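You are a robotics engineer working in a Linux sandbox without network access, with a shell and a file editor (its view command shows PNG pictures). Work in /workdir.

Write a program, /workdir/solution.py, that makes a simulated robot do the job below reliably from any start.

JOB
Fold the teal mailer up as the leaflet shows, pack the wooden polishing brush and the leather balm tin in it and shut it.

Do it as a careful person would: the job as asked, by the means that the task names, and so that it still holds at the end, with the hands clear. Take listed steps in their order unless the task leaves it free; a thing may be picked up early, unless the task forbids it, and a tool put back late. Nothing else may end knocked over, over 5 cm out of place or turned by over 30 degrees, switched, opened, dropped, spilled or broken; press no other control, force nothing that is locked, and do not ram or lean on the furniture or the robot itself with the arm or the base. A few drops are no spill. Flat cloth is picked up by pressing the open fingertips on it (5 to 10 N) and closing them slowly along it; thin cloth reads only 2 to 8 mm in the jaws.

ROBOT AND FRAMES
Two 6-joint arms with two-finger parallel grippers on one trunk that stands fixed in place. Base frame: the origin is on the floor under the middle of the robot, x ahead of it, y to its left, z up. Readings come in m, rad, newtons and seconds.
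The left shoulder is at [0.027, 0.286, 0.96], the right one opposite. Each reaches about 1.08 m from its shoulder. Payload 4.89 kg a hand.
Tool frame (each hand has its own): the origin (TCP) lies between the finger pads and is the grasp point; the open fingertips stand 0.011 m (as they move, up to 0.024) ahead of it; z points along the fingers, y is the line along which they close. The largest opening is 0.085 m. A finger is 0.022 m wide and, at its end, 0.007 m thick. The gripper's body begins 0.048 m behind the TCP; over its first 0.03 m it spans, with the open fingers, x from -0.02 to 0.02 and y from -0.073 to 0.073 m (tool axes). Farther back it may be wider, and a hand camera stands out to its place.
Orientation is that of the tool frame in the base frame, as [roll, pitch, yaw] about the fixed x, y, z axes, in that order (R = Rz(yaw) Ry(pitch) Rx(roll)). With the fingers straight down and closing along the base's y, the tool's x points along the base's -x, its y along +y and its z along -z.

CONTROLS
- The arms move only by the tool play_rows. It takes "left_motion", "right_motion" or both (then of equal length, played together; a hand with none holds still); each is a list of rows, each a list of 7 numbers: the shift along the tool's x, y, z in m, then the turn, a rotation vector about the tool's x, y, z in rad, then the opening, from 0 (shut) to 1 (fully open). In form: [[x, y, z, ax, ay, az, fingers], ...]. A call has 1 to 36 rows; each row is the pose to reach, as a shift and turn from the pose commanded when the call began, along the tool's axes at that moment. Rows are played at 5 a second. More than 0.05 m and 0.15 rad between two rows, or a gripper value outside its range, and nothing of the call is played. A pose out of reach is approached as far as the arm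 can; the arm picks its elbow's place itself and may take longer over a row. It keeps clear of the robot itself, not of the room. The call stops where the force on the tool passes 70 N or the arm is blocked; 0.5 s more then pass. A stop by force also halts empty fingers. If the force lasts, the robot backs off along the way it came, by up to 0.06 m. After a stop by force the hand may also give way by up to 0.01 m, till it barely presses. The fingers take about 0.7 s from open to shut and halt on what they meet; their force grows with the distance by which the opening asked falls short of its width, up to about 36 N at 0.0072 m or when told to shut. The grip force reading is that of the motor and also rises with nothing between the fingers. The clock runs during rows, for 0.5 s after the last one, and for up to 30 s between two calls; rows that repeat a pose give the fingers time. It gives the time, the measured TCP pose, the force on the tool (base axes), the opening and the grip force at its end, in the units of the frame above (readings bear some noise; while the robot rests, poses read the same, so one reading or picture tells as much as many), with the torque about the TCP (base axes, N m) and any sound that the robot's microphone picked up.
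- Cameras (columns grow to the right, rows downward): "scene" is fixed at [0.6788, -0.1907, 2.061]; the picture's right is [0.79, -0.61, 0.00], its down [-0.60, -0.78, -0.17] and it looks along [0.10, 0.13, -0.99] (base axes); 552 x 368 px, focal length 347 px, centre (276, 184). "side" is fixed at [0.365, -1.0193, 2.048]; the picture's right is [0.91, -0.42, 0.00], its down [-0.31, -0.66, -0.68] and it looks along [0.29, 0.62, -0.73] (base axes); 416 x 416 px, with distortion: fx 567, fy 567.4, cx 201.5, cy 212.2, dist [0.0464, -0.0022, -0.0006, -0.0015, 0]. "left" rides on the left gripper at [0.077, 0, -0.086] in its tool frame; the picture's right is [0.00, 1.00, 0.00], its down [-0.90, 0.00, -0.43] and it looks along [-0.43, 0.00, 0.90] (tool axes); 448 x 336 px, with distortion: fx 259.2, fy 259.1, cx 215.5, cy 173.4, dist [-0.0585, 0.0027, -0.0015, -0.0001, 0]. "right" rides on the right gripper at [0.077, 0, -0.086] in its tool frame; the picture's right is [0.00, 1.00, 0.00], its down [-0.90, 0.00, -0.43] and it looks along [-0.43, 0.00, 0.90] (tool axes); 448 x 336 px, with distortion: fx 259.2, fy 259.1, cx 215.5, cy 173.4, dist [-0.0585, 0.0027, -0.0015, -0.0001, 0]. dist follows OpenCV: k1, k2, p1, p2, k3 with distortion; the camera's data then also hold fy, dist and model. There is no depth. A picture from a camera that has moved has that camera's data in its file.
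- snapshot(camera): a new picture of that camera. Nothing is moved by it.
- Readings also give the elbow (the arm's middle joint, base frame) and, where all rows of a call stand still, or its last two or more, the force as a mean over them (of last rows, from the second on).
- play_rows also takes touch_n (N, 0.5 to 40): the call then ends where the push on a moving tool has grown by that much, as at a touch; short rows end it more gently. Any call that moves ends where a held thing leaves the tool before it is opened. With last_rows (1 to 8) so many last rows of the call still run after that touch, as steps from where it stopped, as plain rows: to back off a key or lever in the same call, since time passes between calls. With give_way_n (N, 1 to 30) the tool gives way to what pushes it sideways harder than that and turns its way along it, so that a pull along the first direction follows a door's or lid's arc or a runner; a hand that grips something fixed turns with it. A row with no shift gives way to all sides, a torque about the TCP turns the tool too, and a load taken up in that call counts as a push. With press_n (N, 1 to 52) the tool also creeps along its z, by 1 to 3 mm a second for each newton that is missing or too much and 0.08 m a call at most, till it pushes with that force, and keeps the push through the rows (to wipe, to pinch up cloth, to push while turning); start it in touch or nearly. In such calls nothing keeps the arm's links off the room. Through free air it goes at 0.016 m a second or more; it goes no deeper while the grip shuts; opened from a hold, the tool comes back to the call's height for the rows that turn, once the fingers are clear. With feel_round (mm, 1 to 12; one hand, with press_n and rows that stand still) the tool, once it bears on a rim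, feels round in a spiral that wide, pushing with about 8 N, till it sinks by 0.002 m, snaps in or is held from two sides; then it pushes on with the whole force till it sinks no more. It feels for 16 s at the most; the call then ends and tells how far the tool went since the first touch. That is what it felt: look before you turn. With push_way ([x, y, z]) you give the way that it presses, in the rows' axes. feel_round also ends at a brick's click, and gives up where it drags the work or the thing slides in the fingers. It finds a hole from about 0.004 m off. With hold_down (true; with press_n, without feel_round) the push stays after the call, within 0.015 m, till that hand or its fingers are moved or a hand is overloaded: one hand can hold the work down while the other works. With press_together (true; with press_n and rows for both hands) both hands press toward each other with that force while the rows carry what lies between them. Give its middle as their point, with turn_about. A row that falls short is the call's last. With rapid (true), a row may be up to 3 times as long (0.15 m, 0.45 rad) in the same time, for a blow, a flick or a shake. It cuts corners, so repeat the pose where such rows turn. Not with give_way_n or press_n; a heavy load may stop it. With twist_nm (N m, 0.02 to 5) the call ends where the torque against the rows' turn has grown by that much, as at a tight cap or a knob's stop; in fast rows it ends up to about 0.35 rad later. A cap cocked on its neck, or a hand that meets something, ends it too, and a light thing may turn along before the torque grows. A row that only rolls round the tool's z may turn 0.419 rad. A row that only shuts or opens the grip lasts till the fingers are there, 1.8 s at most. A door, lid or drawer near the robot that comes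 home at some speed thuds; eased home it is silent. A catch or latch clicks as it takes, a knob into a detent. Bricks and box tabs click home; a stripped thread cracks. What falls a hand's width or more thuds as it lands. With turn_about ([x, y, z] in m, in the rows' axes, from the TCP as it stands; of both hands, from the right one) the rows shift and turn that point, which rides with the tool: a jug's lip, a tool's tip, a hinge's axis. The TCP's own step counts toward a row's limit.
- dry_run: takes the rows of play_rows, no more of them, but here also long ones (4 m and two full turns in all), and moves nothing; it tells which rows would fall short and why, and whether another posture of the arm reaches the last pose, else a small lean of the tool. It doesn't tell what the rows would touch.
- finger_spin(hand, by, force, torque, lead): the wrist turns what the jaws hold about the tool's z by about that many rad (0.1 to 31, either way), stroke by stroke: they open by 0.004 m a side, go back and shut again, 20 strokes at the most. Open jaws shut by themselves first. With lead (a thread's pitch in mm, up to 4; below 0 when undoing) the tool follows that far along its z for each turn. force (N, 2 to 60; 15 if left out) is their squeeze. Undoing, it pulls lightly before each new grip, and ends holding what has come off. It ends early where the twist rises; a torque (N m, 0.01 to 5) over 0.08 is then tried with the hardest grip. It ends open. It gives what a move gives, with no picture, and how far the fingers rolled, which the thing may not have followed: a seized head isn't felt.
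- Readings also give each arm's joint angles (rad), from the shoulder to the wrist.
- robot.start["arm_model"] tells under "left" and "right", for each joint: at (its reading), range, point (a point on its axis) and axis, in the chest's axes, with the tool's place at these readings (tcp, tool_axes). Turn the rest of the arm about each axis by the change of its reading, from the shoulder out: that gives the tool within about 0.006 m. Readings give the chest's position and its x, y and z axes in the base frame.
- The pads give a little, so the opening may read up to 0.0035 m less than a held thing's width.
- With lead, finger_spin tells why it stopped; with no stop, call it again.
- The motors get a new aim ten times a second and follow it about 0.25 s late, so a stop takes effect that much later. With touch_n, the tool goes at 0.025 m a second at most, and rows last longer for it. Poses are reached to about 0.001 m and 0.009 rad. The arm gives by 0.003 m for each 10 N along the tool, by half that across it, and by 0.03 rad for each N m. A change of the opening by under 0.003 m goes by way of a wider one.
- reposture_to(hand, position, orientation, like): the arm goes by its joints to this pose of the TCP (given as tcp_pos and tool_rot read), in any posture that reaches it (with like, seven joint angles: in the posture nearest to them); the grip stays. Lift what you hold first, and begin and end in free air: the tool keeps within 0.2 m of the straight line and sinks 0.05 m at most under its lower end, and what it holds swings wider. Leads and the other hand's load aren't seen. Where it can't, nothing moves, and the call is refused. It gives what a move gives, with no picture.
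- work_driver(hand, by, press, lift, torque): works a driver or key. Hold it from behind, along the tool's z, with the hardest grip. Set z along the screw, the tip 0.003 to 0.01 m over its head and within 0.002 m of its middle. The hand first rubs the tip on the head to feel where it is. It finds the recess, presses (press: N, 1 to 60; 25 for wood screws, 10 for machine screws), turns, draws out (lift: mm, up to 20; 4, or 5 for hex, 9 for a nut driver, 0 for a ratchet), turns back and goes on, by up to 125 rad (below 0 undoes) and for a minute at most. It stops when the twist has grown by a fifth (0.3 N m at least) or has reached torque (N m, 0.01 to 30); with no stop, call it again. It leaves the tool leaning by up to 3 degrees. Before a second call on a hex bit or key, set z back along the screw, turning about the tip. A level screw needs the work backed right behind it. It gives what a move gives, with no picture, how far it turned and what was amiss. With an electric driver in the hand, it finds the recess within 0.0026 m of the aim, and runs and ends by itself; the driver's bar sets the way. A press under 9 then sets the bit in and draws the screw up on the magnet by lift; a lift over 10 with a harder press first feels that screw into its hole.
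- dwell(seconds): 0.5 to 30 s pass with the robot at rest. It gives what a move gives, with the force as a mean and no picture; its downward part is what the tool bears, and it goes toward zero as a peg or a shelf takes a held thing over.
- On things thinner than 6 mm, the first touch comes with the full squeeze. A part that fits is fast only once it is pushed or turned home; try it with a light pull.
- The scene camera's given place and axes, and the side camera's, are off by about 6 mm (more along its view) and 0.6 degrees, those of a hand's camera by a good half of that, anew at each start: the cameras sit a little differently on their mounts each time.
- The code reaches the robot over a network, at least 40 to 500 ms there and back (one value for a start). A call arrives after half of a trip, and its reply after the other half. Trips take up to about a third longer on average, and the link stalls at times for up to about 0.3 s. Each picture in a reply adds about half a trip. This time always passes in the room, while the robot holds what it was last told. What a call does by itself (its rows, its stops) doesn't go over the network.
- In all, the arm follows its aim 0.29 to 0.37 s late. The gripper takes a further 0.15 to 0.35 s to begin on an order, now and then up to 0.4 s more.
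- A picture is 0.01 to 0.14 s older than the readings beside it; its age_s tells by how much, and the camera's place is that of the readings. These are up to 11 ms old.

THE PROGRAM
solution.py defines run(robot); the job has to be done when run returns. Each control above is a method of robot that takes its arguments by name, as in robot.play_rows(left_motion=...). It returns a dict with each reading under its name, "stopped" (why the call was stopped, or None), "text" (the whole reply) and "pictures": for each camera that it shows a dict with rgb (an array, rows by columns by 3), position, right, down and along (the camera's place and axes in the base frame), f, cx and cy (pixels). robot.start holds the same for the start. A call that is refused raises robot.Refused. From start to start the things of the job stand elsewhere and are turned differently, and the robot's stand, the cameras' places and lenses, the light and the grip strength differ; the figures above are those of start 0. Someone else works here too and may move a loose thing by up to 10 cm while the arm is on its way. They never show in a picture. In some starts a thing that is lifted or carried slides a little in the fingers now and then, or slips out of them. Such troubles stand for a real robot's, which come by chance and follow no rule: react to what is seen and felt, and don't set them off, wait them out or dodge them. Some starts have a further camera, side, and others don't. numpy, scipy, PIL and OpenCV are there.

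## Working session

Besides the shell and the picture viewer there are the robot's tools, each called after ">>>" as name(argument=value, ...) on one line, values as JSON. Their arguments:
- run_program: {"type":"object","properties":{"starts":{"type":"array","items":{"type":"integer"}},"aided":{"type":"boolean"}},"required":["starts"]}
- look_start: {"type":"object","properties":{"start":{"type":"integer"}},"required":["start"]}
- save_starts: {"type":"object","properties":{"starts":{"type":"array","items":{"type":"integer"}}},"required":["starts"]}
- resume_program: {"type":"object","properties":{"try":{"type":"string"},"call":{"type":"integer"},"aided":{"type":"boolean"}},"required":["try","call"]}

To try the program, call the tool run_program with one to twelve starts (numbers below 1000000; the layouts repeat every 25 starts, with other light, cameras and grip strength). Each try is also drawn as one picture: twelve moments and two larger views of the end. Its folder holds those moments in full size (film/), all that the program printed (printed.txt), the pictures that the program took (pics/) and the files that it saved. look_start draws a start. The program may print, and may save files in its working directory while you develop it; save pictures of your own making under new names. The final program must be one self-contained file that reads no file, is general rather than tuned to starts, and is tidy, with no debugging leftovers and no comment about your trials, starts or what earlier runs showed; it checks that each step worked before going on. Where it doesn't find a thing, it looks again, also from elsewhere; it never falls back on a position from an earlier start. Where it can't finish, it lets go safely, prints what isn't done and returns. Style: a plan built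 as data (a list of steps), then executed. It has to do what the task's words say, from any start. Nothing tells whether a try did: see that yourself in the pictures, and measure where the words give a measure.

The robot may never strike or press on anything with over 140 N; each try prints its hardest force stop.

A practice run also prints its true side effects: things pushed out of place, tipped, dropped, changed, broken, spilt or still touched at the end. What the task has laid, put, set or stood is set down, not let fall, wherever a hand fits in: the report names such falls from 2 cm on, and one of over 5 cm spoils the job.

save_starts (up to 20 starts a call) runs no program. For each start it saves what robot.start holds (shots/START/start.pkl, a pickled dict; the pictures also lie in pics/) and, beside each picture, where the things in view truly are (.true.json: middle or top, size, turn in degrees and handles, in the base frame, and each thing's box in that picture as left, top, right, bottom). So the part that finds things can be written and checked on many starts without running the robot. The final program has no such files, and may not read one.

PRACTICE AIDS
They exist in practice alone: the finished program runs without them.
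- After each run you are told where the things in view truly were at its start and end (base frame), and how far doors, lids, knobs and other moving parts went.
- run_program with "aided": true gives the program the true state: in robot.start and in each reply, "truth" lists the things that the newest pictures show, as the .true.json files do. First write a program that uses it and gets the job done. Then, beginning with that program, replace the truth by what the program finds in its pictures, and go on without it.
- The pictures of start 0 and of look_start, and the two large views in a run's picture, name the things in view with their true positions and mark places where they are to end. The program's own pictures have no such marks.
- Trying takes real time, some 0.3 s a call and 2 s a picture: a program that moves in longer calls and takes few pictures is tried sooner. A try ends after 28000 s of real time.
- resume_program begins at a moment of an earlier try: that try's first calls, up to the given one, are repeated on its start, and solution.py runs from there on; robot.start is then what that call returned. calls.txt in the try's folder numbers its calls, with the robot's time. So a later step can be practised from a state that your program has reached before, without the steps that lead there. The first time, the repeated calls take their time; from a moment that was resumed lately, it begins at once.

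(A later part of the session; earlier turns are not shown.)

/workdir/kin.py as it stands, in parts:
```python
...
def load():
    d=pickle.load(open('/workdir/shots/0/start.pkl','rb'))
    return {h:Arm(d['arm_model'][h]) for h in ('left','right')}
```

```bash
cd /workdir && cat src/b_sight.py
```

```text
# The mailer's dimensions in its own frame (mm): u toward the lid, v to the left.
HALF_DEPTH, HALF_WIDTH, HEIGHT, CARD = 63.5, 103.3, 63.0, 3.0
EAR_CREASE, WING_CREASE, LID, FLAP = 100.0, 91.5, 123.8, 57.2
BEVEL = 4.0          # how far the counter's rounded nose stands out from the line that shows


def blank():
    """The sheet's panels, parents first: name -> (parent, point on the crease, its axis, outline, edges that are creases)."""
    def whole(half):
        return half + [(u, -v) for u, v in half[::-1]]
    panels = {
        "base": (None, (0, 0), (0, 1), whole([(-63.5, 103.3), (63.5, 103.3)]), (0, 1, 2, 3)),
        "front wall": ("base", (-63.5, 0), (0, 1), whole([(-127, 100), (-63.5, 100)]), (0, 1, 2)),
        "back wall": ("base", (63.5, 0), (0, -1), whole([(63.5, 100), (126.5, 100)]), (0, 1, 2, 3)),
        "lid": ("back wall", (126.5, 0), (0, -1), whole([(126.5, 91.5), (250.3, 91.5)]), (0, 1, 2, 3)),
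        "tuck flap": ("lid", (250.3, 0), (0, -1), whole([(250.3, 87.5), (292, 87.5), (302.5, 82), (307.5, 71)]), (7,))}
    ear = [(67, 100), (67, 156), (70, 159.5), (109, 159.5), (122, 136), (124.5, 100)]
    wing = [(128, 91.5), (135, 111.5), (150, 128), (165, 138), (182, 146), (225, 146), (243, 91.5)]
    for hand, side in SIDE.items():
        for name, parent, outline, creases in (
                ("front ear", "front wall", [(-u, v) for u, v in ear], (5,)),
                ("back ear", "back wall", ear, (5,)),
                ("wing", "lid", wing, (6,)),
                ("outer wall", "base", [(-65, 103.3), (-65, 166.2), (65, 166.2), (65, 103.3)], (1, 3)),
                ("wall top", hand + " outer wall", [(-61, 166.2), (-61, 172.9), (61, 172.9), (61, 166.2)], (1, 3)),
                ("inner wall", hand + " wall top", [(-61, 172.9), (-58, 233.3), (58, 233.3), (61, 172.9)], (3,))):
            outline = [(u, side * v) for u, v in outline]
            panels[f"{hand} {name}"] = (parent, outline[0], (side, 0), outline, creases)
    return panels


class Mailer:
    """The mailer's shape for a given state: a dict of its place (x, y, z, yaw) and of each crease's angle."""

    def __init__(self):
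        self.panels = blank()
        self.names = list(self.panels)
        self.outlines, samples = [], []
        self.borders = np.zeros((len(self.names), 8, 3))
        for k, (_, _, _, outline, creases) in enumerate(self.panels.values()):
            corners = np.array(outline, float)
            self.outlines.append(corners)
            for e, (a, b) in enumerate(zip(corners, np.roll(corners, -1, 0))):
                length = np.linalg.norm(b - a)
                normal = np.array([b[1] - a[1], a[0] - b[0]]) / length
                normal *= np.sign(normal @ (a - corners.mean(0)))
                self.borders[k, e] = *normal, -normal @ a
                count = int(length / 7)
                samples += [(*(a + (b - a) * (i + 0.5) / count), *normal, k, e not in creases) for i in range(count)]
        samples = np.array(samples)
        self.spots, self.normals = samples[:, :2], samples[:, 2:4]
        self.owner, self.cut = samples[:, 4].astype(int), samples[:, 5] > 0

    def placed(self, state):
        """Each panel's rotation and shift, which take its place in the flat sheet (mm) to the base frame (mm)."""
        turns = Rotation.from_rotvec([np.radians(state.get(name, 0.0)) * np.array([*panel[2], 0])
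                                      for name, panel in self.panels.items()]).as_matrix()
        R, t = np.empty((len(turns), 3, 3)), np.empty((len(turns), 3))
        R[0] = Frame(0, 0, 0, state["yaw"]).R
        t[0] = state["x"], state["y"], state["z"] + CARD / 2
        for k, (parent, pivot, *_) in list(enumerate(self.panels.values()))[1:]:
            p = self.names.index(parent)
            R[k] = R[p] @ turns[k]
            t[k] = t[p] + (R[p] - R[k])[:, :2] @ pivot
        return R, t

    def edge_points(self, R, t, eye, chosen=slice(None)):
        """The sampled edge points, on the face that is turned to the eye."""
        face = np.sign(np.einsum("ki,ki->k", eye - t, R[:, :, 2])) * CARD / 2
        owner = self.owner[chosen]
        return np.einsum("nij,nj->ni", R[owner], np.c_[self.spots[chosen], face[owner]]) + t[owner]

    def hits(self, R, t, eye, points):
        """Where the line of sight through each point meets each panel, 1 being at the point; infinite for a miss."""
        start = np.einsum("kij,ki->kj", R, eye - t)[:, None]
        way = (points - eye) @ R
        share = -start[..., 2] / np.where(abs(way[..., 2]) < 1e-9, 1e-9, way[..., 2])
        flat = start[..., :2] + share[..., None] * way[..., :2]
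        outside = flat @ self.borders[..., :2].transpose(0, 2, 1) + self.borders[:, None, :, 2]
        return np.where((outside.max(2) <= 0) & (share > 0), share, np.inf)

    def contour(self, state, view):
        """The samples at which the teal should end in this view: their numbers, pixels and outward directions."""
        R, t = self.placed(state)
        eye = view.eye(state)
        points = self.edge_points(R, t, eye)
        sight = points - eye
        far = np.linalg.norm(sight, axis=1)
        sight /= far[:, None]
        normals = np.einsum("nij,nj->ni", R[self.owner][:, :, :2], self.normals)
        across = np.cross(np.cross(R[self.owner][:, :, 2], normals), sight)
        across *= (np.sign(np.sum(across * normals, 1)) / (np.linalg.norm(across, axis=1) + 1e-9))[:, None]
        step = across * (2.5 * far / view.focal)[:, None]
        inner, outer = (self.hits(R, t, eye, points + way * step) for way in (-1, 1))
        shown = (inner.argmin(0) == self.owner) & np.isfinite(inner.min(0))
        raw_edge = self.cut & (np.sum(normals * sight, 1) < -0.45) & (outer.min(0) > 1 + 12 / far)
        pixels = view.project(points, state)
        outward = view.project(points + step, state) - pixels
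        chosen = np.flatnonzero(shown & (np.isinf(outer.min(0)) | raw_edge) & view.sees(pixels))
        return chosen, pixels[chosen], outward[chosen] / np.linalg.norm(outward[chosen], axis=1)[:, None]

    def silhouette(self, state, view):
        R, t = self.placed(state)
        return view.draw([outline @ R[k, :, :2].T + t[k] for k, outline in enumerate(self.outlines)], state)


def balanced(rgb):
    """The picture without its colour cast, judged first from all its dull pixels and then from the greyest of them."""
    pixels, cast = rgb[::2, ::2].reshape(-1, 3), np.ones(3, np.float32)
    pixels = pixels[(pixels.min(1) > 25) & (pixels.max(1) < 245)]
    for dull in (0.5, 0.22):
        even = pixels / cast
        grey = pixels[(np.ptp(even, axis=1) < dull * even.max(1)) & (even[:, 1] < 1.3 * even[:, 0])]
        if len(grey) > 200:
            cast = np.median(grey / grey[:, 1:2], axis=0)
    return rgb / cast


class View:
    """A picture with its camera's geometry and its colours, balanced to a neutral grey. Lengths are in mm."""

    def __init__(self, name, picture, gap=None):
        self.name, self.focal = name, picture["f"]
        self.place = np.array(picture["position"]) * 1000
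        self.axes = np.array([picture[k] for k in ("right", "down", "along")])
        self.matrix = np.array([[self.focal, 0, picture["cx"]], [0, picture.get("fy", self.focal), picture["cy"]], [0, 0, 1]])
        self.dist = np.array(picture.get("dist", np.zeros(5)), float)
        red, green, blue = cv2.split(cv2.GaussianBlur(balanced(picture["rgb"].astype(np.float32)), (0, 0), 0.6))
        self.bright, self.tint = green, green - red
        self.cool, self.warm = self.tint / (green + red + 10), (green - blue) / (green + blue + 10)
        self.teal = (self.cool > 0.13) & (abs(self.warm) < 0.08)
        self.free = np.ones(green.shape, bool) if gap is None else ~self.fingers(gap)

    def fingers(self, gap):
        """Where the hand's own fingers stand in its camera's picture."""
        tip, half = tip_reach(gap), gap / 2
        axes = np.array([[0, 1, 0], [-0.902, 0, -0.432], [-0.432, 0, 0.902]])
        pad = [(13, half - 2, tip + 2), (13, half + 10, tip + 2), (16, half - 3, tip - 42), (16, half + 16, tip - 36)]
        link = [(17, half + 14, tip - 30), (17, half + 35, tip - 44), (21, half - 3, tip - 40), (22, 0, -50), (22, 70, -62)]
        parts = [[(x * a, side * y, z) for x, y, z in part for a in (1, -1)] for side in (1, -1) for part in (pad, link)]
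        return self.draw([(np.array(part) - [77, 0, -86]) @ axes.T @ self.axes + self.place for part in parts], {})

    def mount(self, state):
        """The small shift (mm) and turn (degrees) by which this camera sits off its given place."""
        return np.array([state.get((self.name, k), 0.0) for k in range(6)])

    def eye(self, state):
        return self.place + self.mount(state)[:3] @ self.axes

    def turned(self, state):
        return Rotation.from_rotvec(self.mount(state)[3:], degrees=True).as_matrix() @ self.axes

    def project(self, points, state):
        seen = (points - self.eye(state)) @ self.turned(state).T
        x, y = np.clip(seen[:, :2] / np.maximum(seen[:, 2:], 1), -1.6, 1.6).T
        k1, k2, p1, p2, k3 = self.dist
        r2 = x * x + y * y
        bend = 1 + r2 * (k1 + r2 * (k2 + r2 * k3))
        bent = np.c_[x * bend + 2 * p1 * x * y + p2 * (r2 + 2 * x * x), y * bend + p1 * (r2 + 2 * y * y) + 2 * p2 * x * y]
        return bent * self.matrix.diagonal()[:2] + self.matrix[:2, 2]

    def ground(self, pixels, height, state):
        """The points at this height that the pixels show."""
        flat = cv2.undistortPoints(np.array(pixels, float).reshape(-1, 1, 2), self.matrix, self.dist)[:, 0]
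        rays, eye = np.c_[flat, np.ones(len(flat))] @ self.turned(state), self.eye(state)
        return eye + rays * ((height - eye[2]) / np.minimum(rays[:, 2:], -0.05))

    def draw(self, parts, state):
        """The mask of these convex parts, each given by its corners."""
        mask = np.zeros(self.bright.shape, np.uint8)
        pixels = np.round(self.project(np.concatenate(parts), state) * 16).astype(np.int32)
        for part in np.split(pixels, np.cumsum([len(p) for p in parts])[:-1]):
            cv2.fillConvexPoly(mask, cv2.convexHull(part), 1, shift=4)
        return mask > 0

    def sees(self, pixels):
        size = self.free.shape[::-1]
        x, y = np.clip(pixels, 0, np.subtract(size, 1)).round().astype(int).T
        return np.all((pixels > 3) & (pixels < np.subtract(size, 4)), axis=1) & self.free[y, x]

    def profile(self, image, pixels, outward, offsets):
        """The image's values along a short line through each pixel."""
        at = (pixels[:, None] + outward[:, None] * offsets[:, None]).astype(np.float32)
        return cv2.remap(image, at[..., 0], at[..., 1], cv2.INTER_LINEAR, borderMode=cv2.BORDER_REPLICATE)

    def teal_edge(self, pixels, outward, reach):
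        """How far outward of each pixel the teal ends, the nearest such place within reach; NaN where there is none."""
        if not len(pixels):
            return np.zeros(0)
        offsets = np.arange(-reach - 2.5, reach + 2.6, 0.5)
        tint, cool = (self.profile(image, pixels, outward, offsets) for image in (self.tint, self.cool))
        n, rows = len(offsets), np.arange(len(pixels))
        fall = tint[:, 2:n - 4] - tint[:, 4:n - 2]
        before, here, after = fall[:, 1:-3], fall[:, 2:-2], fall[:, 3:-1]
        inside, outside = cool[:, :n - 10], np.minimum(cool[:, 7:n - 3], cool[:, 10:])
        good = (here >= before) & (here > after) & (here > 2) & (inside > 0.13) & (outside < 0.55 * inside)
        best = np.where(good, abs(offsets[5:-5]), np.inf).argmin(1)
        before, here, after = before[rows, best], here[rows, best], after[rows, best]
        fine = 0.25 * (after - before) / np.maximum(2 * here - before - after, 1e-6)
        return np.where(good[rows, best], offsets[5:-5][best] + fine, np.nan)


MAILER = Mailer()


def overlap(state, views):
    """How well the mailer's silhouette covers the teal and nothing else."""
    score = 0.0
    for view in views:
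        mask = MAILER.silhouette(state, view) & view.free
        teal = np.count_nonzero(mask & view.teal)
        score += teal - 0.7 * (np.count_nonzero(mask) - teal)
    return score


def evidence(state, views, reach=2.0):
    """For each panel, how many of the edge samples that should show do, and how many should."""
    counts = np.zeros((2, len(MAILER.names)))
    for view in views:
        chosen, pixels, outward = MAILER.contour(state, view)
        found = np.isfinite(view.teal_edge(pixels, outward, reach))
        counts += [np.bincount(MAILER.owner[chosen], weights, len(MAILER.names)) for weights in (found, None)]
    return counts


def climb(state, score, steps, rounds=4):
    """Improves the score by trying each of the steps both ways, with ever smaller ones."""
    best = score(state)
    for size in 0.5 ** np.arange(rounds):
        improved = True
        while improved:
            improved = False
            for trial in [{**state, key: state[key] + way * size * step} for key, step in steps.items() for way in (1, -1)]:
                value = score(trial)
                if value > best:
                    state, best, improved = trial, value, True
    return state


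def refine(state, views, spread, reaches=(9, 6, 4, 3, 2, 2)):
    """Pulls the model's edges onto those in the pictures. `spread` names what is free, and how far it is likely to be off."""
    keys, prior, stiffness = list(spread), state, 1 / np.array(list(spread.values()), float) ** 2

    def offsets(trial, matches):
        R, t = MAILER.placed(trial)
        return np.concatenate([
            np.sum((view.project(MAILER.edge_points(R, t, view.eye(trial), chosen), trial) - seen) * outward, 1)
            for view, chosen, seen, outward in matches])
    for reach in reaches:
        matches = []
        for view in views:
            chosen, pixels, outward = MAILER.contour(state, view)
            shift = view.teal_edge(pixels, outward, reach)
            found = np.isfinite(shift)
            matches.append((view, chosen[found], (pixels + outward * shift[:, None])[found], outward[found]))
        error = offsets(state, matches)
        slope = np.array([offsets({**state, key: state.get(key, 0.0) + 0.1}, matches) - error for key in keys]).T / 0.1
        drift = np.array([state.get(key, 0.0) - prior.get(key, 0.0) for key in keys])
        step = np.zeros(len(keys))
        for _ in range(5):
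            weight = 0.5 / (1 + ((error + slope @ step) / (0.3 * reach)) ** 2)
            curvature = slope.T @ (slope * weight[:, None]) + np.diag(stiffness)
            step = -np.linalg.solve(curvature, slope.T @ (weight * error) + stiffness * drift)
        state = {**state, **{key: state.get(key, 0.0) + d for key, d in zip(keys, step)}}
    return state


def match(state, views):
    """How well the mailer's edges agree with the pictures."""
    found, due = evidence(state, views).sum(1)
    return found - 0.7 * (due - found)


def search(state, views, yaws, **free):
    """Lays the mailer on the largest patch of teal, whichever of these ways round fits best."""
    count, _, stats, centres = cv2.connectedComponentsWithStats(views[0].teal.astype(np.uint8))
    if count < 2:
        return state
    x, y, _ = views[0].ground(centres[1 + stats[1:, cv2.CC_STAT_AREA].argmax()], state["z"], state)[0]
    trials = []
    for yaw in yaws:
        trial = {**state, "x": x, "y": y, "yaw": yaw}
        shown = np.argwhere(MAILER.silhouette(trial, views[0]))[:, ::-1]
        if len(shown):
            dx, dy, _ = views[0].ground(shown.mean(0), state["z"], state)[0] - (x, y, 0)
            trials.append({**trial, "x": x - dx, "y": y - dy})

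    def score(trial):
        return overlap(trial, views)
    best = sorted(trials + [state], key=score)[-3:]
    return max((climb(trial, score, {"x": 16, "y": 16, "yaw": 8, **free}) for trial in best), key=score)


def counter_edge(state, views):
    """The counter's front edge: the one straight line at the counter's height that shows in all the views."""
    xs, ys = np.arange(state["x"] - 330, state["x"] - 10), np.arange(-420.0, 421, 10)
    points = np.array([(x, y, state["z"]) for y in ys for x in xs])
    steps = np.zeros((len(ys), len(xs)), np.float32)
    for view in views:
        pixels = view.project(points, state)
        at = pixels.reshape(len(ys), len(xs), 2).astype(np.float32)
        shade = np.log(cv2.remap(view.bright, at, None, cv2.INTER_LINEAR) + 10)
        card = cv2.remap(cv2.dilate(view.teal.astype(np.uint8), np.ones((9, 9))), at, None, cv2.INTER_NEAREST) > 0
        steps += np.minimum(abs(np.gradient(shade, axis=1)), 0.12) * (view.sees(pixels).reshape(card.shape) & ~card)
    steps = cv2.GaussianBlur(steps, (9, 1), 1.5)
    yaws = np.arange(-12, 12.1, 0.25)
    sums = np.array([sum(np.interp(xs - y * slant, xs, row, 0, 0) for y, row in zip(ys, steps))
                     for slant in np.tan(np.radians(yaws))])
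    turn, place = np.unravel_index(sums.argmax(), sums.shape)
    return Frame((xs[place] - BEVEL) / 1000, 0, state["z"] / 1000, yaws[turn])


def agreement(state, views):
    """The share of the mailer's edges that show where they should."""
    found, due = evidence(state, views).sum(1)
    return found / max(due, 50)


def track(state, views, result):
    """Fits the mailer's place and folds. The angles of `result` stand unless other ones fit the pictures clearly better."""
    def fit(trial, loose=4):
        folds = {name: loose if name in result else 4 for name in MAILER.names
                 if trial[name] > 10 or name in result or name == "lid"}
        return refine(trial, views, {"x": 30, "y": 30, "yaw": 15, **folds})

    def score(trial):
        return match(trial, views)

    def part(shares):
        angles = {name: state[name] + (result[name] - state[name]) * share for name, share in zip(result, shares)}
        return {**state, **angles, **{key: best[key] for key in ("x", "y", "yaw")}}
    guesses = [{**state, **result}, state] if result else [state]
    best = max(map(fit, guesses), key=score)
    if agreement(best, views) < 0.7:
        best = max((fit(search(guess, views, state["yaw"] + np.arange(-60, 61, 15))) for guess in guesses), key=score)
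    if not result:
        return fit(best)
    ones = np.ones(len(result))
    wanted = fit(part(ones))
    shares = {tuple(ones * share) for share in (0.75, 0.5, 0.25, 0)} | {tuple(row) for row in 1 - np.eye(len(result))}
    other = max((fit(part(row), 10) for row in shares), key=score)
    other = fit(climb(other, score, dict.fromkeys(result, 16), 3))
    return other if score(other) > score(wanted) + 35 else wanted


def gauge(state, views, name):
    """The angle of one crease that fits the pictures best."""
    state = max(({**state, name: angle} for angle in range(30, 100, 3)), key=lambda trial: match(trial, views))
    return refine(state, views, {name: 10}, (3, 2))[name]


def rounded_block(length, width, low, high, radius):
    return np.array([(a * (length / 2 - du), b * (width / 2 - dv), w) for a in (1, -1) for b in (1, -1) for du, dv, w in (
        (radius, 0, low), (0, radius, low), (radius, 0, high - radius), (0, radius, high - radius), (radius, radius, high))])


def cylinder(diameter, low, high):
    return np.array([(diameter / 2 * cos(a), diameter / 2 * sin(a), w) for a in range(0, 360, 15) for w in (low, high)])


def on_edge(shape):
    """The shape turned a quarter turn about its u axis, standing on the same spot."""
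    u, v, w = shape.T
    return np.c_[u, w - w.mean(), v - v.min()]


def wood(view):
    return (view.cool < -0.06) & (view.warm > -0.6 * view.cool) & (view.warm < -2.3 * view.cool) & (view.bright > 70)


def wood_or_bristles(view):
    return (view.cool < -0.06) & (view.warm > -0.4 * view.cool) & (view.warm < -2.3 * view.cool) & (view.bright > 25)


def green(view):
    return (view.cool > 0.065) & (view.warm > 0.03 + 0.08 * view.cool) & (view.warm < 0.22)


def bare_metal(view):
    return (abs(view.cool) < 0.06) & (abs(view.warm) < 0.1) & (view.bright > 50)


def metal_or_green(view):
    return bare_metal(view) | green(view)


def patches(mask):
    """A mask without small holes, specks and thin lines, and the outlines of its patches."""
    def outlines(image):
        return cv2.findContours(image, cv2.RETR_LIST, cv2.CHAIN_APPROX_NONE)[0]
    mask = cv2.morphologyEx(mask.astype(np.uint8), cv2.MORPH_CLOSE, np.ones((3, 3)))
    for outline in outlines(mask):
        if cv2.contourArea(outline) < 6000:
            cv2.drawContours(mask, [outline], 0, 1, cv2.FILLED)
    mask = cv2.morphologyEx(mask, cv2.MORPH_OPEN, np.ones((4, 4)))
    return mask, outlines(mask)


def spot(colour, shape, views, state, heights, allowed):
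    """The frame under a thing of this colour and shape, at one of these heights and an allowed place, or None."""
    seen = [patches(colour(view) & view.free) for view in views]
    soft = [cv2.GaussianBlur(mask.astype(np.float32), (0, 0), 1.5) for mask, _ in seen]

    def frame(pose):
        return Frame(*(pose[key] / 1000 for key in "xyz"), pose["yaw"])

    def drawn(pose, view):
        return view.draw([frame(pose).world(shape) * 1000], state) & view.free

    def score(pose):
        masks = [drawn(pose, view) for view in views]
        return sum(image[mask].sum() / np.sqrt(np.count_nonzero(mask) + 1) for image, mask in zip(soft, masks))

    def guesses(view, outline):
        for z in heights:
            spots = view.ground(outline, z + shape[:, 2].max() - 3, state)
            (x, y), sides, yaw = cv2.minAreaRect(spots[:, :2].astype(np.float32))
            long, wide = np.sort(sides)[::-1] / np.ptp(shape, axis=0)[:2]
            pose = {"x": x, "y": y, "z": z, "yaw": yaw + 90 * (sides[0] < sides[1])}
            if allowed(frame(pose).origin) and 0.7 < long < 1.35 and 0.4 < wide < 1.8:
                yield pose
    best, likeness = None, 0.45
    for view, (mask, outlines) in zip(views, seen):
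        for outline in outlines:
            pose = max(guesses(view, outline), key=score, default=None)
            if pose:
                pose = climb(pose, score, {"x": 4, "y": 4, "yaw": 4})
                patch, model = cv2.drawContours(np.zeros_like(mask), [outline], 0, 1, cv2.FILLED) & mask > 0, drawn(pose, view)
                common = np.count_nonzero(patch & model) / (np.count_nonzero(patch | model) + 1)
                if common > likeness:
                    best, likeness = frame(pose), common
    return best
```

```bash
cd /workdir && cat src/d_lid.py src/e_pack.py; cat mku.sh; cat inj2.py; sed -n 80,145p runs/042_start139/calls.txt | cut -c1-200
```

```text
BACK_TILT = 86.0     # how the back wall stands once the side walls have caught its ears, degrees
WING_SETTING = 1.0   # held overfolded this long, a wing springs back to just inside square, s
HINGE = np.array([HALF_DEPTH, CARD / 2]) + swing(BACK_TILT, HEIGHT)   # the lid's crease (u, w)


def push_back(job, hand, depth):
    """Pushes the mailer by the foot of its front wall with two fingertips, which also sets it square."""
    goal = job.station(depth, job.box)

    def at(frame, u, w):
        return frame.pose((-HALF_DEPTH - CARD / 2 - u, 0, w), 180, (-25, 0), 80, (-PAD, 0))
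    job.hands.one(hand, [at(job.box, 25, 130), at(job.box, 25, 22)])
    job.hands.one(hand, [at(job.box, 0, 22), at(goal, 0, 22), at(goal, 0, 22)], step=10)
    job.box = goal
    job.hands.one(hand, [at(goal, 25, 26), at(goal, 30, 130)])


def hold_by_floor(job, hand, approach):
    return hold(job, hand, approach, (-3, 20, CARD), 180, (-15, 8), high=130)


def hold_by_rim(job, hand, approach):
    return hold(job, hand, approach, (-10, HALF_WIDTH + 4, HEIGHT - 2), 90, (0, 25), high=60, newtons=16)


def fold_wing(job, hand):
    """Swings a wing round to the lid and holds it there, pushing low so that the lid stays up."""
    def at(angle, radius=33, height=30):
        early = ramp(angle, 120, 15)
        out, inward = swing(angle, radius, 1.5 + 11 * abs(cos(angle)) * early + 6.5 * sin(angle))
        u, w = HINGE + swing(BACK_TILT, height, -inward)
        return job.box.pose((u, WING_CREASE + out, w), 180, (15 * early - 30 * (1 - early), 38 + 10 * early), 0,
                            (-PAD * (1 - early) * ramp(angle, 90, 150), 0), SIDE[hand])
    leave = hold_by_floor(job, OTHER[hand], [at(60, 120, 90), at(20, 115, 70), at(-15, 85, 40)])
    job.hands.one(hand, [at(-22, 60), at(-25)] + [at(a) for a in (10, 35, 60, 80)])
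    job.log('80')
    job.hands.one(hand, [at(a) for a in (100, 120, 140, 155, 168, 174)])
    job.log('wing')
    job.hands.wait(WING_SETTING)
    job.log('set')
    job.hands.one(hand, [at(a) for a in (150, 125, 100)] + [at(80, 45), at(65, 75, 45), at(60, 110, 80)])
    job.hands.one(OTHER[hand], leave)
    job.log('rel')


def fold_tuck_flap(job, hand):
    """Takes the tuck flap between the jaws and turns it forward about its crease."""
    def at(angle, radius, gap):
        u, w = HINGE + swing(BACK_TILT - 3, LID) + swing(BACK_TILT - 3 + angle, radius)
        return job.box.pose((u, 25, w), 90, (93 - BACK_TILT - angle, 0), gap, side=SIDE[hand])
    leave = hold_by_rim(job, OTHER[hand], [at(45, 130, 60), at(15, FLAP + 40, 60)])
    job.hands.one(hand, [at(10, FLAP + 15, 60), at(6, 18, 60), at(6, 18, 0)])
    job.log('on flap')
    job.hands.one(hand, [at(a, 18, 0) for a in range(12, 93, 8)])
    job.log('flap')
    job.hands.one(hand, [at(a, 18, 0) for a in range(84, 43, -8)] + [at(44, 18, 30), at(44, FLAP + 40, 30)])
    job.hands.one(OTHER[hand], leave)
    job.log('rel')


def shut_lid(job, hand):
    """Brings the lid down pinched between two fingertips, one on it and one on the tuck flap, which so stays turned in."""
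    def spots(lid, flap, on_lid=52, on_flap=37):
        hinge = np.array([HALF_DEPTH, CARD / 2]) + swing(90 - (90 - BACK_TILT) * ramp(lid, 70, 90), HEIGHT)
        return (hinge + swing(180 - lid, LID - on_lid, CARD / 2),
                hinge + swing(180 - lid, LID) + swing(180 - lid + flap, on_flap, CARD / 2))

    def at(spot, finger, gap, lean):
        return job.box.pose((spot[0], -10, spot[1]), 90, (lean, 0), gap, (0, finger * gap / 2), SIDE[hand])

    def on_flap(lid, flap, radius, gap, lean):
        slope = max(0, lid - flap - lean)
        return lifted(at(spots(lid, flap, on_flap=radius)[1], -1, gap, lean), FINGER * sin(slope))

    def pinch(lid, flap, radius=37):
        rear, front = spots(lid, flap, on_flap=radius)
        du, dw = rear - front
        return at(rear, 1, min(JAWS, np.hypot(du, dw)), -np.degrees(np.arctan2(dw, du)))

    def on_lid(lid, gap, lean):
        return at(spots(lid, 90)[0], 1, gap, lean)
    ajar = 180 - job.state["back wall"] - job.state["lid"]
    strokes = [[pinch(33, 128), pinch(28, 127, 35), pinch(23, 123, 31)], [pinch(18, 118, 26), pinch(13, 108, 20)],
               [on_lid(10, 62, 0), on_lid(5, 70, 8), on_lid(0, 70, 12), on_lid(-5, 70, 12)]]
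    if ajar > 65:
        strokes[:0] = [[on_flap(95, 45, 36, 80, -14), on_flap(88, 53, 38, 80, -5), on_flap(80, 63, 39, 80, 3),
                        on_flap(73, 75, 40, 78, 7), on_flap(66, 88, 40, 74, 11), pinch(60, 97, 40)],
                       [pinch(54, 106, 40), pinch(48, 115, 39), pinch(43, 123, 38), pinch(38, 127)]]
    elif ajar > 27:
        strokes[:0] = [[pinch(max(ajar, 42), flap, 40) for flap in (45, 60, 75, 90, 105, 118)] + [pinch(38, 127)]]
    else:
        strokes = strokes[-1:]
    leave = hold_by_rim(job, OTHER[hand], [lifted(strokes[0][0], 70), lifted(strokes[0][0], 20)])
    job.log('above')
    for stroke in strokes:
        job.hands.one(hand, stroke)
        job.log('lid')
    job.hands.wait(3)
    job.hands.move(**{hand: [on_lid(0, 70, 12), lifted(on_lid(0, 70, 12), 80)], OTHER[hand]: leave})
    job.log('rel')


def check_lid(job, _hand):
    job.peer(SIDELONG)
    job.state["lid"] = gauge(job.state, job.sights, "lid")
    ajar = 180 - job.state["back wall"] - job.state["lid"]
    dprint('   ajar', round(ajar, 1))
    return [f"the lid stands {ajar:.0f} degrees ajar"] if ajar > 5 else []


class Item:
    """A thing to pack: its body, its looks (colour and shape; upright first), its place in the mailer and how it is held."""

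    def __init__(self, name, hand, body, looks, place, camera, lean):
        self.name, self.hand, self.body, self.looks = name, hand, body, looks
        self.length, self.width, self.height = np.ptp(body, axis=0)
        self.place, self.camera, self.lean = place, camera, lean

    def grip(self, frame, gap, back=0.0):
        """The hand's pose on the item that lies in `frame`, raised by `back`: straight up at first, then along the fingers."""
        ahead = (self.length - self.width) * 0.08 - max(0, back - 36) * np.tan(np.radians(self.lean))
        return frame.pose((ahead, 0, self.height - 14 + back), 180, (-self.lean, 0), gap)

    def nearest(self, frame, yaw):
        """Of the frames that describe the item as it lies in `frame`, the one whose yaw is nearest to this."""
        turn = (frame.yaw - yaw + 90) % 180 - 90 if self.length > self.width else 0
        return Frame(*frame.origin, yaw + turn)

    def packed(self, box):
        return Frame(*box.world((*self.place, CARD)), box.yaw + self.camera - 180)


BRUSH_BODY, TIN_BODY = rounded_block(110, 32, 0, 29, 4), cylinder(54, 0, 24)
BRUSH = Item("wooden polishing brush", "right", BRUSH_BODY,
             [(wood, rounded_block(110, 32, 19, 29, 4)), (wood_or_bristles, BRUSH_BODY)], (4, 24), 232, 15)
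TIN = Item("leather balm tin", "left", TIN_BODY,
           [(green, cylinder(47, 24, 24)), (bare_metal, TIN_BODY), (metal_or_green, on_edge(TIN_BODY))], (23, -37), 144, 20)


def lies_well(item, frame, box):
    """Whether the item lies below the mailer's rim and clear of where the flap and the wings come down."""
    u, v, w = box.local(frame.world(item.body)).T
    return u.min() > -54 and u.max() < 65 and abs(v).max() < 88 and w.max() < HEIGHT - 5


def shove_aside(job, hand):
    """Draws the mailer toward this hand's side by the inside of its wall, away from a thing that lies against it."""
    job.hands.one(hand, [job.box.pose((-8, v, w), 180, (-20, 0), side=SIDE[hand])
                         for v, w in ((60, 170), (60, 48), (85, 48), (160, 48), (140, 52), (140, 170))], step=20)
    job.look()


def pick(job, item):
    """Finds the item on the counter, takes aim from close by and grips it."""
    hands, hand = job.hands, item.hand
    frame = job.find(item)
    u, v, _ = job.box.local(frame.origin)
    if abs(u) < HALF_DEPTH + 70 and abs(v) < HALF_WIDTH + 75:
        shove_aside(job, "right" if v > 0 else "left")
        frame = job.find(item)
    for back in (150, 70, 70, 70, 70):
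        aimed = item.nearest(frame, job.edge.yaw)
        hands.one(hand, [item.grip(aimed, JAWS, back)])
        frame = job.locate(item, job.views(hand), [0], job.on_counter)
        if frame is None:
            raise Failed(f"the {item.name} is not where it was")
        job.log_item(item, frame, back)
        if back < 100 and np.linalg.norm(frame.origin - aimed.origin) < 0.008:
            break
    frame, wide = item.nearest(frame, aimed.yaw), item.width + 26
    grip = item.grip(frame, item.width)
    hands.one(hand, [item.grip(frame, wide, 70), item.grip(frame, wide, 32)])
    if hands.one(hand, [(*grip[:2], wide)], step=5, touch_n=10):
        raise Failed(f"a finger met something beside the {item.name}")
    hands.one(hand, [shut(grip)] * 2)
    job.log('gripped')
    if abs(hands.width(hand) - item.width + 2) > 6:
        raise Failed(f"the {item.name} is not squarely in the jaws")
    hands.carrying = True
    job.handled.add(item)
    hands.one(hand, [shut(lifted(grip, 15))])


def put(job, item):
    """Carries the item in over the rim and lowers it till it touches the floor."""
    hands, hand, goal = job.hands, item.hand, item.packed(job.box)

    def carried(u, v, w):
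        return shut(item.grip(Frame(*job.box.world((u, SIDE[hand] * v, w)), goal.yaw), item.width))

    def above(height):
        return shut(item.grip(goal, item.width, height))
    hands.one(hand, [carried(0, 215, 15), carried(-30, 190, HEIGHT + 18), carried(-30, 60, HEIGHT + 18),
                     above(HEIGHT + 12), above(36), above(18)])
    job.log('over')
    if hands.width(hand) < item.width - 10:
        raise Failed(f"the {item.name} has slipped out")
    hands.one(hand, [above(-7)], step=2, touch_n=4)
    job.log('down')
    p, R, _ = hands.aim[hand]
    hands.carrying = False
    hands.one(hand, [(p, R, item.width + 7)] * 2)
    job.log('open')
    hands.one(hand, [item.grip(goal, item.width + 7, 30), item.grip(goal, item.width + 7, 100), clear_of_lid(job, hand)])
    job.log('out')


def clear_of_lid(job, hand):
    return job.box.pose((-80, 180, 170), 180, (-15, 0), job.hands.aim[hand][2], side=SIDE[hand])


def slide_into_place(job, item, frame):
    """Presses the fingertips on an item that has fallen into the mailer and draws it to its place."""
    hands, hand, goal = job.hands, item.hand, item.packed(job.box)
    top = Frame(*frame.world((0, 0, item.height)), goal.yaw)

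    def above(place, back):
        return place.pose((-back * np.tan(np.radians(item.lean)) * (back > 50), 0, back), 180, (-item.lean, 0), 0, (PAD, 0))
    leave = hold_by_rim(job, OTHER[hand], [above(top, 120), above(top, 40)])
    if hands.one(hand, [above(top, CARD + 15 - job.box.local(top.origin)[2])], step=4, touch_n=3):
        job.log('on item')
        p, R, _ = hands.aim[hand]
        hands.one(hand, [(p + (goal.origin - frame.origin) * [1, 1, 0], R, 0)], step=4, press_n=5)
        job.log('slid')
    p, R, _ = hands.aim[hand]
    hands.one(hand, [(p - R[:, 2] * 0.1, R, 0), clear_of_lid(job, hand)])
    hands.one(OTHER[hand], leave)


def pack(job, item):
    hands, frame = job.hands, job.packed(item)
    if frame:
        return slide_into_place(job, item, frame)
    try:
        pick(job, item)
        put(job, item)
    except Failed:
        if hands.carrying and (hands.width(item.hand) < item.width - 10 or "left the tool" in (hands.reply["stopped"] or "")):
            p, R, _ = hands.aim[item.hand]
            hands.carrying = False
            hands.one(item.hand, [(p - R[:, 2] * 0.11, R, item.width)])
            hands.trail = []
        raise


def check_packed(job, item):
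    job.peer(OVERHEAD)
    frame = job.packed(item)
    return [] if frame and lies_well(item, frame, job.box) else [f"the {item.name} does not lie well in the mailer"]
#!/bin/bash
# dev build with logs; optional extra file
cat src/[a-y]_*.py devu.py $1 > solution.py; python3 -m py_compile solution.py

_play=Hands.play
def _wrap(k,step):
    act=step.action; done=[]
    def action(job,*a):
        rng=np.random.default_rng(int(job.robot.start['left_tcp_pos'][0]*1e4)*31+k)
        if done or rng.uniform()>0.6: return act(job,*a)
        done.append(1); n=[0]; first=rng.integers(2,{1:8,2:4,3:5,4:5,5:3,6:8,7:7,8:5,9:5,10:5,13:6}[k]); f=rng.uniform(.25,.9)
        def play(rows,options):
            n[0]+=1
            if n[0]>=first and len(rows)>=4:
                m=max(1,int(f*len(rows))); del job.hands.play
                _play(job.hands,rows[:m],options); job.log(f'INJECT {step.what} call {n[0]} row {m}/{len(rows)}')
                raise Failed('inj')
            return _play(job.hands,rows,options)
        job.hands.play=play
        try: act(job,*a)
        finally: job.hands.__dict__.pop('play',None)
    return step._replace(action=action)
for _k in (*range(1,11),13): PLAN[_k]=_wrap(_k,PLAN[_k])
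_print=print
def print(*a): dprint('PRINT',*a); _print(*[x[:60] for x in a]) if not a[0].startswith('Trying') else None
80 163.8 s snapshot
81 167.6 s play_rows
82 169.1 s play_rows
83 173.5 s play_rows
84 177.2 s dwell
85 180.5 s play_rows
86 182.2 s play_rows
87 185.3 s play_rows
88 185.5 s snapshot
89 185.9 s snapshot
90 190.5 s play_rows
91 195.1 s play_rows
92 196.5 s play_rows
93 199.2 s play_rows
94 202.1 s play_rows
95 205.9 s play_rows
96 208.1 s play_rows
97 220.8 s play_rows
98 222.2 s play_rows
99 223.6 s play_rows
100 225.0 s play_rows
101 226.5 s play_rows
102 227.5 s play_rows
103 231.4 s play_rows
104 232.6 s play_rows
105 234.1 s play_rows
106 235.5 s play_rows
107 237.0 s play_rows
108 238.1 s play_rows
109 240.9 s play_rows
110 242.5 s play_rows
111 244.4 s play_rows
112 246.6 s play_rows
113 246.7 s snapshot
114 247.0 s snapshot
115 253.7 s play_rows
116 260.1 s play_rows
117 262.8 s play_rows
118 265.7 s play_rows
119 269.3 s play_rows
120 271.5 s play_rows
121 288.1 s play_rows
122 289.4 s play_rows
123 290.9 s play_rows
124 292.3 s play_rows
125 293.8 s play_rows
126 294.8 s play_rows
127 298.4 s play_rows
128 299.7 s play_rows
129 301.1 s play_rows
130 302.6 s play_rows
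131 304.0 s play_rows
132 305.0 s play_rows
133 309.4 s play_rows
134 311.0 s play_rows
135 312.9 s play_rows
136 315.3 s play_rows
137 315.5 s snapshot
138 315.8 s snapshot
139 322.2 s play_rows
140 325.3 s play_rows
141 326.9 s play_rows
142 329.1 s play_rows
143 329.3 s snapshot
144 329.6 s snapshot
145 334.2 s play_rows
```

>>> resume_program(try="042_start139", call=95)

```text
start 139: the program ran to its end; ended at 209 s after 4 calls; force stops 0; side effects: care box right front ear is still touched; care box right back ear is still touched; care box left side is still touched; care box left inner is still touched; care box lid is still touched; picture: runs/047_start139/film.png
truly, at the start (base frame, m): teal mailer middle [0.735, -0.012, 0.821], turned -62.0 degrees; wooden polishing brush middle [0.828, -0.391, 0.834], turned -126.0 degrees; teal mailer inside top [0.739, -0.011, 0.823], turned -62.0 degrees; leather balm tin middle [0.774, 0.295, 0.832], turned -51.0 degrees; teal mailer left inner wall middle [0.638, 0.167, 0.821], turned to 0.0 degrees (shut 90.0, open 0.0); teal mailer right front ear middle [0.714, -0.17, 0.821], turned to -0.0 degrees (shut 90.0, open 0.0); teal mailer left wall top middle [0.655, 0.137, 0.821], turned to 0.0 degrees (shut 90.0, open 0.0); teal mailer left front ear middle [0.591, 0.056, 0.821], turned to -0.0 degrees (shut 90.0, open 0.0); teal mailer left outer wall middle [0.671, 0.106, 0.821], turned to 0.0 degrees (shut 90.0, open 0.0); teal mailer right inner wall middle [0.833, -0.192, 0.821], turned to 0.0 degrees (shut 90.0, open 0.0); teal mailer right wall top middle [0.816, -0.162, 0.821], turned to 0.0 degrees (shut 90.0, open 0.0); teal mailer front wall middle [0.652, -0.058, 0.821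], turned to 0.0 degrees (shut 90.0, open 0.0); teal mailer right outer wall middle [0.8, -0.131, 0.821], turned to 0.0 degrees (shut 90.0, open 0.0); teal mailer left back ear middle [0.757, 0.146, 0.821], turned to 0.0 degrees (shut 90.0, open 0.0); yellow polishing cloth middle [0.741, -0.625, 0.842]; teal mailer right back ear middle [0.88, -0.081, 0.821], turned to 0.0 degrees (shut 90.0, open 0.0)
truly, at the end (base frame, m): teal mailer middle [0.629, -0.041, 0.823], turned -92.0 degrees; wooden polishing brush middle [0.828, -0.391, 0.834], turned -126.0 degrees; teal mailer inside top [0.633, -0.041, 0.825], turned -92.0 degrees; leather balm tin middle [0.774, 0.295, 0.832], turned -51.0 degrees; teal mailer left inner wall middle [0.633, 0.055, 0.859], turned to 110.7 degrees (shut 90.0, open 0.0); teal mailer left outer wall middle [0.633, 0.062, 0.857], turned to 90.0 degrees (shut 90.0, open 0.0); teal mailer left back ear middle [0.669, 0.057, 0.855], turned to 89.6 degrees (shut 90.0, open 0.0); teal mailer left wall top middle [0.633, 0.058, 0.889], turned to 69.4 degrees (shut 90.0, open 0.0); teal mailer left front ear middle [0.599, 0.06, 0.854], turned to 89.6 degrees (shut 90.0, open 0.0); teal mailer right back ear middle [0.661, -0.15, 0.852], turned to 76.1 degrees (shut 90.0, open 0.0); teal mailer right front ear middle [0.59, -0.145, 0.851], turned to 79.4 degrees (shut 90.0, open 0.0); teal mailer right outer wall middle [0.624, -0.176, 0.822], turned to 1.1 degrees (shut 90.0, open 0.0); teal mailer right lid wing middle [0.692, -0.161, 0.948], turned to -1.4 degrees (shut 90.0, open 0.0); teal mailer right wall top middle [0.622, -0.211, 0.822], turned to 0.1 degrees (shut 90.0, open 0.0); teal mailer left lid wing middle [0.698, 0.069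, 0.952], turned to 7.2 degrees (shut 90.0, open 0.0); teal mailer back wall middle [0.693, -0.044, 0.855], turned to 89.9 degrees (shut 90.0, open 0.0)
truly, parts that move: teal mailer left inner wall turns from 90 (shut) to 0 (open) degrees: 0 at the start, 0 to 110.7 on the way, 110.7 at the end; teal mailer right front ear turns from 90 (shut) to 0 (open) degrees: -0 at the start, -4.1 to 156.5 on the way, 79.4 at the end; teal mailer left wall top turns from 90 (shut) to 0 (open) degrees: 0 at the start, 0 to 74 on the way, 69.4 at the end; teal mailer left front ear turns from 90 (shut) to 0 (open) degrees: -0 at the start, -4.1 to 160 on the way, 89.6 at the end; teal mailer left outer wall turns from 90 (shut) to 0 (open) degrees: 0 at the start, 0 to 94.8 on the way, 90 at the end; teal mailer right inner wall turns from 90 (shut) to 0 (open) degrees: 0 at the start, 0 to 0 on the way, -0 at the end; teal mailer right wall top turns from 90 (shut) to 0 (open) degrees: 0 at the start, 0 to 0.1 on the way, 0.1 at the end; teal mailer front wall turns from 90 (shut) to 0 (open) degrees: 0 at the start, -4.6 to 136.7 on the way, 92.1 at the end
left_tcp_pos: [0.6511, 0.0577, 0.8664]
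left_tool_rot: [3.135, 0.665, 3.105]
left_contact_force: [-0.2, 2.4, -0.1]
left_wrist_torque: [0.23, -0.01, -0.08]
left_width: 0.0095
left_joint angles: [0.443, 0.592, 0.0, 1.908, 3.121, 1.824, 0.328]
right_tcp_pos: [0.6259, -0.1469, 0.8955]
right_contact_force: [-1.5, -0.4, 8.5]
right_wrist_torque: [-0.05, -0.07, -0.01]
right_width: 0.04
```

```bash
cd /workdir && cat kin.py | head -80; python3 -c "
import pickle,glob
s=pickle.load(open(sorted(glob.glob('shots/*/start.pkl'))[0],'rb'))
import pprint; pprint.pprint(s['arm_model'])
" | head -120
```

```text
import numpy as np, pickle
from scipy.spatial.transform import Rotation as Rot
class Arm:
    def __init__(s, m, chest=(0,0,0.96)):
        s.at=np.array(m['at']); s.rng=np.array(m['range']); s.pt=np.array(m['point'])+chest; s.ax=np.array(m['axis'])
        s.tcp=np.array(m['tcp'])+chest; s.R=np.array(m['tool_axes']).T
        s.idx=[0,1,3,4,5,6]
    def fk(s,q):
        R=np.eye(3); t=np.zeros(3); P=[];A=[]
        for i in s.idx:
            a=s.ax[i]/np.linalg.norm(s.ax[i]); P.append(R@s.pt[i]+t); A.append(R@a)
            Ri=Rot.from_rotvec(a*(q[i]-s.at[i])).as_matrix()
            t=t+R@(s.pt[i]-Ri@s.pt[i]); R=R@Ri
        return R@s.tcp+t, R@s.R, np.array(P), np.array(A)
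    def ik(s,p,R,q0,it=60):
        q=np.array(q0,float)
        for _ in range(it):
            p1,R1,P,A=s.fk(q)
            e=np.r_[p-p1,0.3*Rot.from_matrix(R@R1.T).as_rotvec()]
            if np.linalg.norm(e)<1e-5: break
            J=np.r_[np.cross(A,p1-P).T,0.3*A.T]
            d=J.T@np.linalg.solve(J@J.T+1e-5*np.eye(6),e)
            d*=min(1,0.3/np.abs(d).max())
            q[s.idx]+=d; q=np.clip(q,s.rng[:,0],s.rng[:,1])
        return q,np.linalg.norm(e)
def load():
    d=pickle.load(open('/workdir/shots/0/start.pkl','rb'))
    return {h:Arm(d['arm_model'][h]) for h in ('left','right')}
{'left': {'at': [0.24382, 0.07976, 0.0, 1.5879, 1.66784, 1.57062, 0.24417],
          'axis': [[0.0, 0.0, -1.0],
                   [0.2415, 0.9704, 0.0],
                   [0.0, 0.0, 0.0],
                   [0.2415, 0.9704, 0.0],
                   [-0.2415, -0.9704, 0.0],
                   [0.9704, -0.2415, 0.0003],
                   [-0.0002, 0.0003, 1.0]],
          'point': [[0.06, 0.42, 0.0],
                    [0.0267, 0.2861, 0.0],
                    [0.0267, 0.2861, 0.0],
                    [0.0912, 0.405, 0.4236],
                    [0.4698, 0.3108, 0.3857],
                    [0.4391, 0.1876, 0.3857],
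                    [0.5362, 0.1634, 0.2858]],
          'range': [[-2.96706, 2.96706],
                    [-1.65806, 1.95477],
                    [0.0, 0.0],
                    [0.03491, 2.86234],
                    [-1.15192, 4.76475],
                    [-2.96706, 2.96706],
                    [-3.05433, 3.05433]],
          'slides': [False, False, False, False, False, False, False],
          'tcp': [0.5362, 0.1633, 0.1437],
          'tool_axes': [[-1.0, -0.0002, -0.0002],
                        [-0.0002, 1.0, -0.0003],
                        [0.0002, -0.0003, -1.0]]},
 'right': {'at': [-0.94579, -0.32219, 0.0, 2.02598, 1.70379, 1.5708, -0.94579],
           'axis': [[0.0, 0.0, 1.0],
                    [0.811, 0.585, 0.0],
                    [0.0, 0.0, 0.0],
                    [0.811, 0.585, 0.0],
                    [-0.811, -0.585, 0.0],
                    [-0.585, 0.811, 0.0],
                    [0.0, 0.0, -1.0]],
           'point': [[0.06, -0.42, 0.0],
                     [0.1719, -0.3393, 0.0],
                     [0.1719, -0.3393, 0.0],
                     [-0.0131, -0.3068, 0.4031],
                     [0.2143, -0.6219, 0.3512],
                     [0.3173, -0.5476, 0.3512],
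                     [0.3758, -0.6287, 0.2512]],
           'range': [[-2.96706, 2.96706],
                     [-1.65806, 1.95477],
                     [0.0, 0.0],
                     [0.03491, 2.86234],
                     [-1.15192, 4.76475],
                     [-2.96706, 2.96706],
                     [-3.05433, 3.05433]],
           'slides': [False, False, False, False, False, False, False],
           'tcp': [0.3758, -0.6287, 0.1091],
           'tool_axes': [[-1.0, 0.0, 0.0], [0.0, 1.0, 0.0], [0.0, 0.0, -1.0]]}}
```

>>> resume_program(try="042_start139", call=97)

```text
start 139: the program ran to its end; ended at 214 s after 4 calls; force stops 0; side effects: care box right front ear is still touched; care box right back ear is still touched; care box left roll is still touched; care box right dust is still touched; picture: runs/048_start139/film.png
truly, at the start (base frame, m): teal mailer middle [0.735, -0.012, 0.821], turned -62.0 degrees; wooden polishing brush middle [0.828, -0.391, 0.834], turned -126.0 degrees; teal mailer inside top [0.739, -0.011, 0.823], turned -62.0 degrees; leather balm tin middle [0.774, 0.295, 0.832], turned -51.0 degrees; teal mailer left inner wall middle [0.638, 0.167, 0.821], turned to 0.0 degrees (shut 90.0, open 0.0); teal mailer right front ear middle [0.714, -0.17, 0.821], turned to -0.0 degrees (shut 90.0, open 0.0); teal mailer left wall top middle [0.655, 0.137, 0.821], turned to 0.0 degrees (shut 90.0, open 0.0); teal mailer left front ear middle [0.591, 0.056, 0.821], turned to -0.0 degrees (shut 90.0, open 0.0); teal mailer left outer wall middle [0.671, 0.106, 0.821], turned to 0.0 degrees (shut 90.0, open 0.0); teal mailer right inner wall middle [0.833, -0.192, 0.821], turned to 0.0 degrees (shut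 90.0, open 0.0); teal mailer right wall top middle [0.816, -0.162, 0.821], turned to 0.0 degrees (shut 90.0, open 0.0); teal mailer front wall middle [0.652, -0.058, 0.821], turned to 0.0 degrees (shut 90.0, open 0.0); teal mailer right outer wall middle [0.8, -0.131, 0.821], turned to 0.0 degrees (shut 90.0, open 0.0); teal mailer left back ear middle [0.757, 0.146, 0.821], turned to 0.0 degrees (shut 90.0, open 0.0); yellow polishing cloth middle [0.741, -0.625, 0.842]; teal mailer right back ear middle [0.88, -0.081, 0.821], turned to 0.0 degrees (shut 90.0, open 0.0)
truly, at the end (base frame, m): teal mailer middle [0.63, -0.041, 0.821], turned -93.0 degrees; wooden polishing brush middle [0.828, -0.391, 0.834], turned -126.0 degrees; teal mailer inside top [0.634, -0.041, 0.823], turned -93.0 degrees; leather balm tin middle [0.774, 0.295, 0.832], turned -51.0 degrees; teal mailer left inner wall middle [0.634, 0.056, 0.853], turned to 85.7 degrees (shut 90.0, open 0.0); teal mailer left outer wall middle [0.634, 0.062, 0.853], turned to 89.8 degrees (shut 90.0, open 0.0); teal mailer left wall top middle [0.634, 0.059, 0.884], turned to 94.7 degrees (shut 90.0, open 0.0); teal mailer left front ear middle [0.599, 0.06, 0.851], turned to 89.6 degrees (shut 90.0, open 0.0); teal mailer right back ear middle [0.661, -0.15, 0.852], turned to 75.0 degrees (shut 90.0, open 0.0); teal mailer right front ear middle [0.59, -0.145, 0.851], turned to 78.1 degrees (shut 90.0, open 0.0); teal mailer right outer wall middle [0.624, -0.176, 0.822], turned to 0.8 degrees (shut 90.0, open 0.0); teal mailer right lid wing middle [0.692, -0.159, 0.948], turned to -1.3 degrees (shut 90.0, open 0.0); teal mailer right wall top middle [0.622, -0.211, 0.822], turned to 0.1 degrees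 (shut 90.0, open 0.0); teal mailer left lid wing middle [0.698, 0.071, 0.948], turned to 7.2 degrees (shut 90.0, open 0.0); teal mailer back wall middle [0.693, -0.044, 0.853], turned to 90.2 degrees (shut 90.0, open 0.0); teal mailer right inner wall middle [0.621, -0.245, 0.823], turned to -0.0 degrees (shut 90.0, open 0.0)
truly, parts that move: teal mailer left inner wall turns from 90 (shut) to 0 (open) degrees: 0 at the start, 0 to 110.7 on the way, 85.7 at the end; teal mailer right front ear turns from 90 (shut) to 0 (open) degrees: -0 at the start, -0 to 79.3 on the way, 78.1 at the end; teal mailer left wall top turns from 90 (shut) to 0 (open) degrees: 0 at the start, 0 to 94.7 on the way, 94.7 at the end; teal mailer left front ear turns from 90 (shut) to 0 (open) degrees: -0 at the start, -0 to 89.6 on the way, 89.6 at the end; teal mailer left outer wall turns from 90 (shut) to 0 (open) degrees: 0 at the start, 0 to 90 on the way, 89.8 at the end; teal mailer right inner wall turns from 90 (shut) to 0 (open) degrees: 0 at the start, 0 to 0 on the way, -0 at the end; teal mailer right wall top turns from 90 (shut) to 0 (open) degrees: 0 at the start, 0 to 0.1 on the way, 0.1 at the end; teal mailer front wall turns from 90 (shut) to 0 (open) degrees: 0 at the start, 0 to 91.3 on the way, 91.2 at the end
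left_tcp_pos: [0.6512, 0.0572, 0.8528]
left_tool_rot: [-3.136, 0.639, 3.117]
left_contact_force: [-1.1, -0.3, 47.4]
left_wrist_torque: [0.16, 1.76, 0.01]
left_width: 0.0223
left_joint angles: [0.438, 0.614, 0.0, 1.901, 3.112, 1.808, 0.339]
right_tcp_pos: [0.6251, -0.1469, 0.8955]
right_contact_force: [-1.4, 0.2, 6.9]
right_wrist_torque: [-0.07, -0.12, 0.0]
right_width: 0.04
heard: click, click
```

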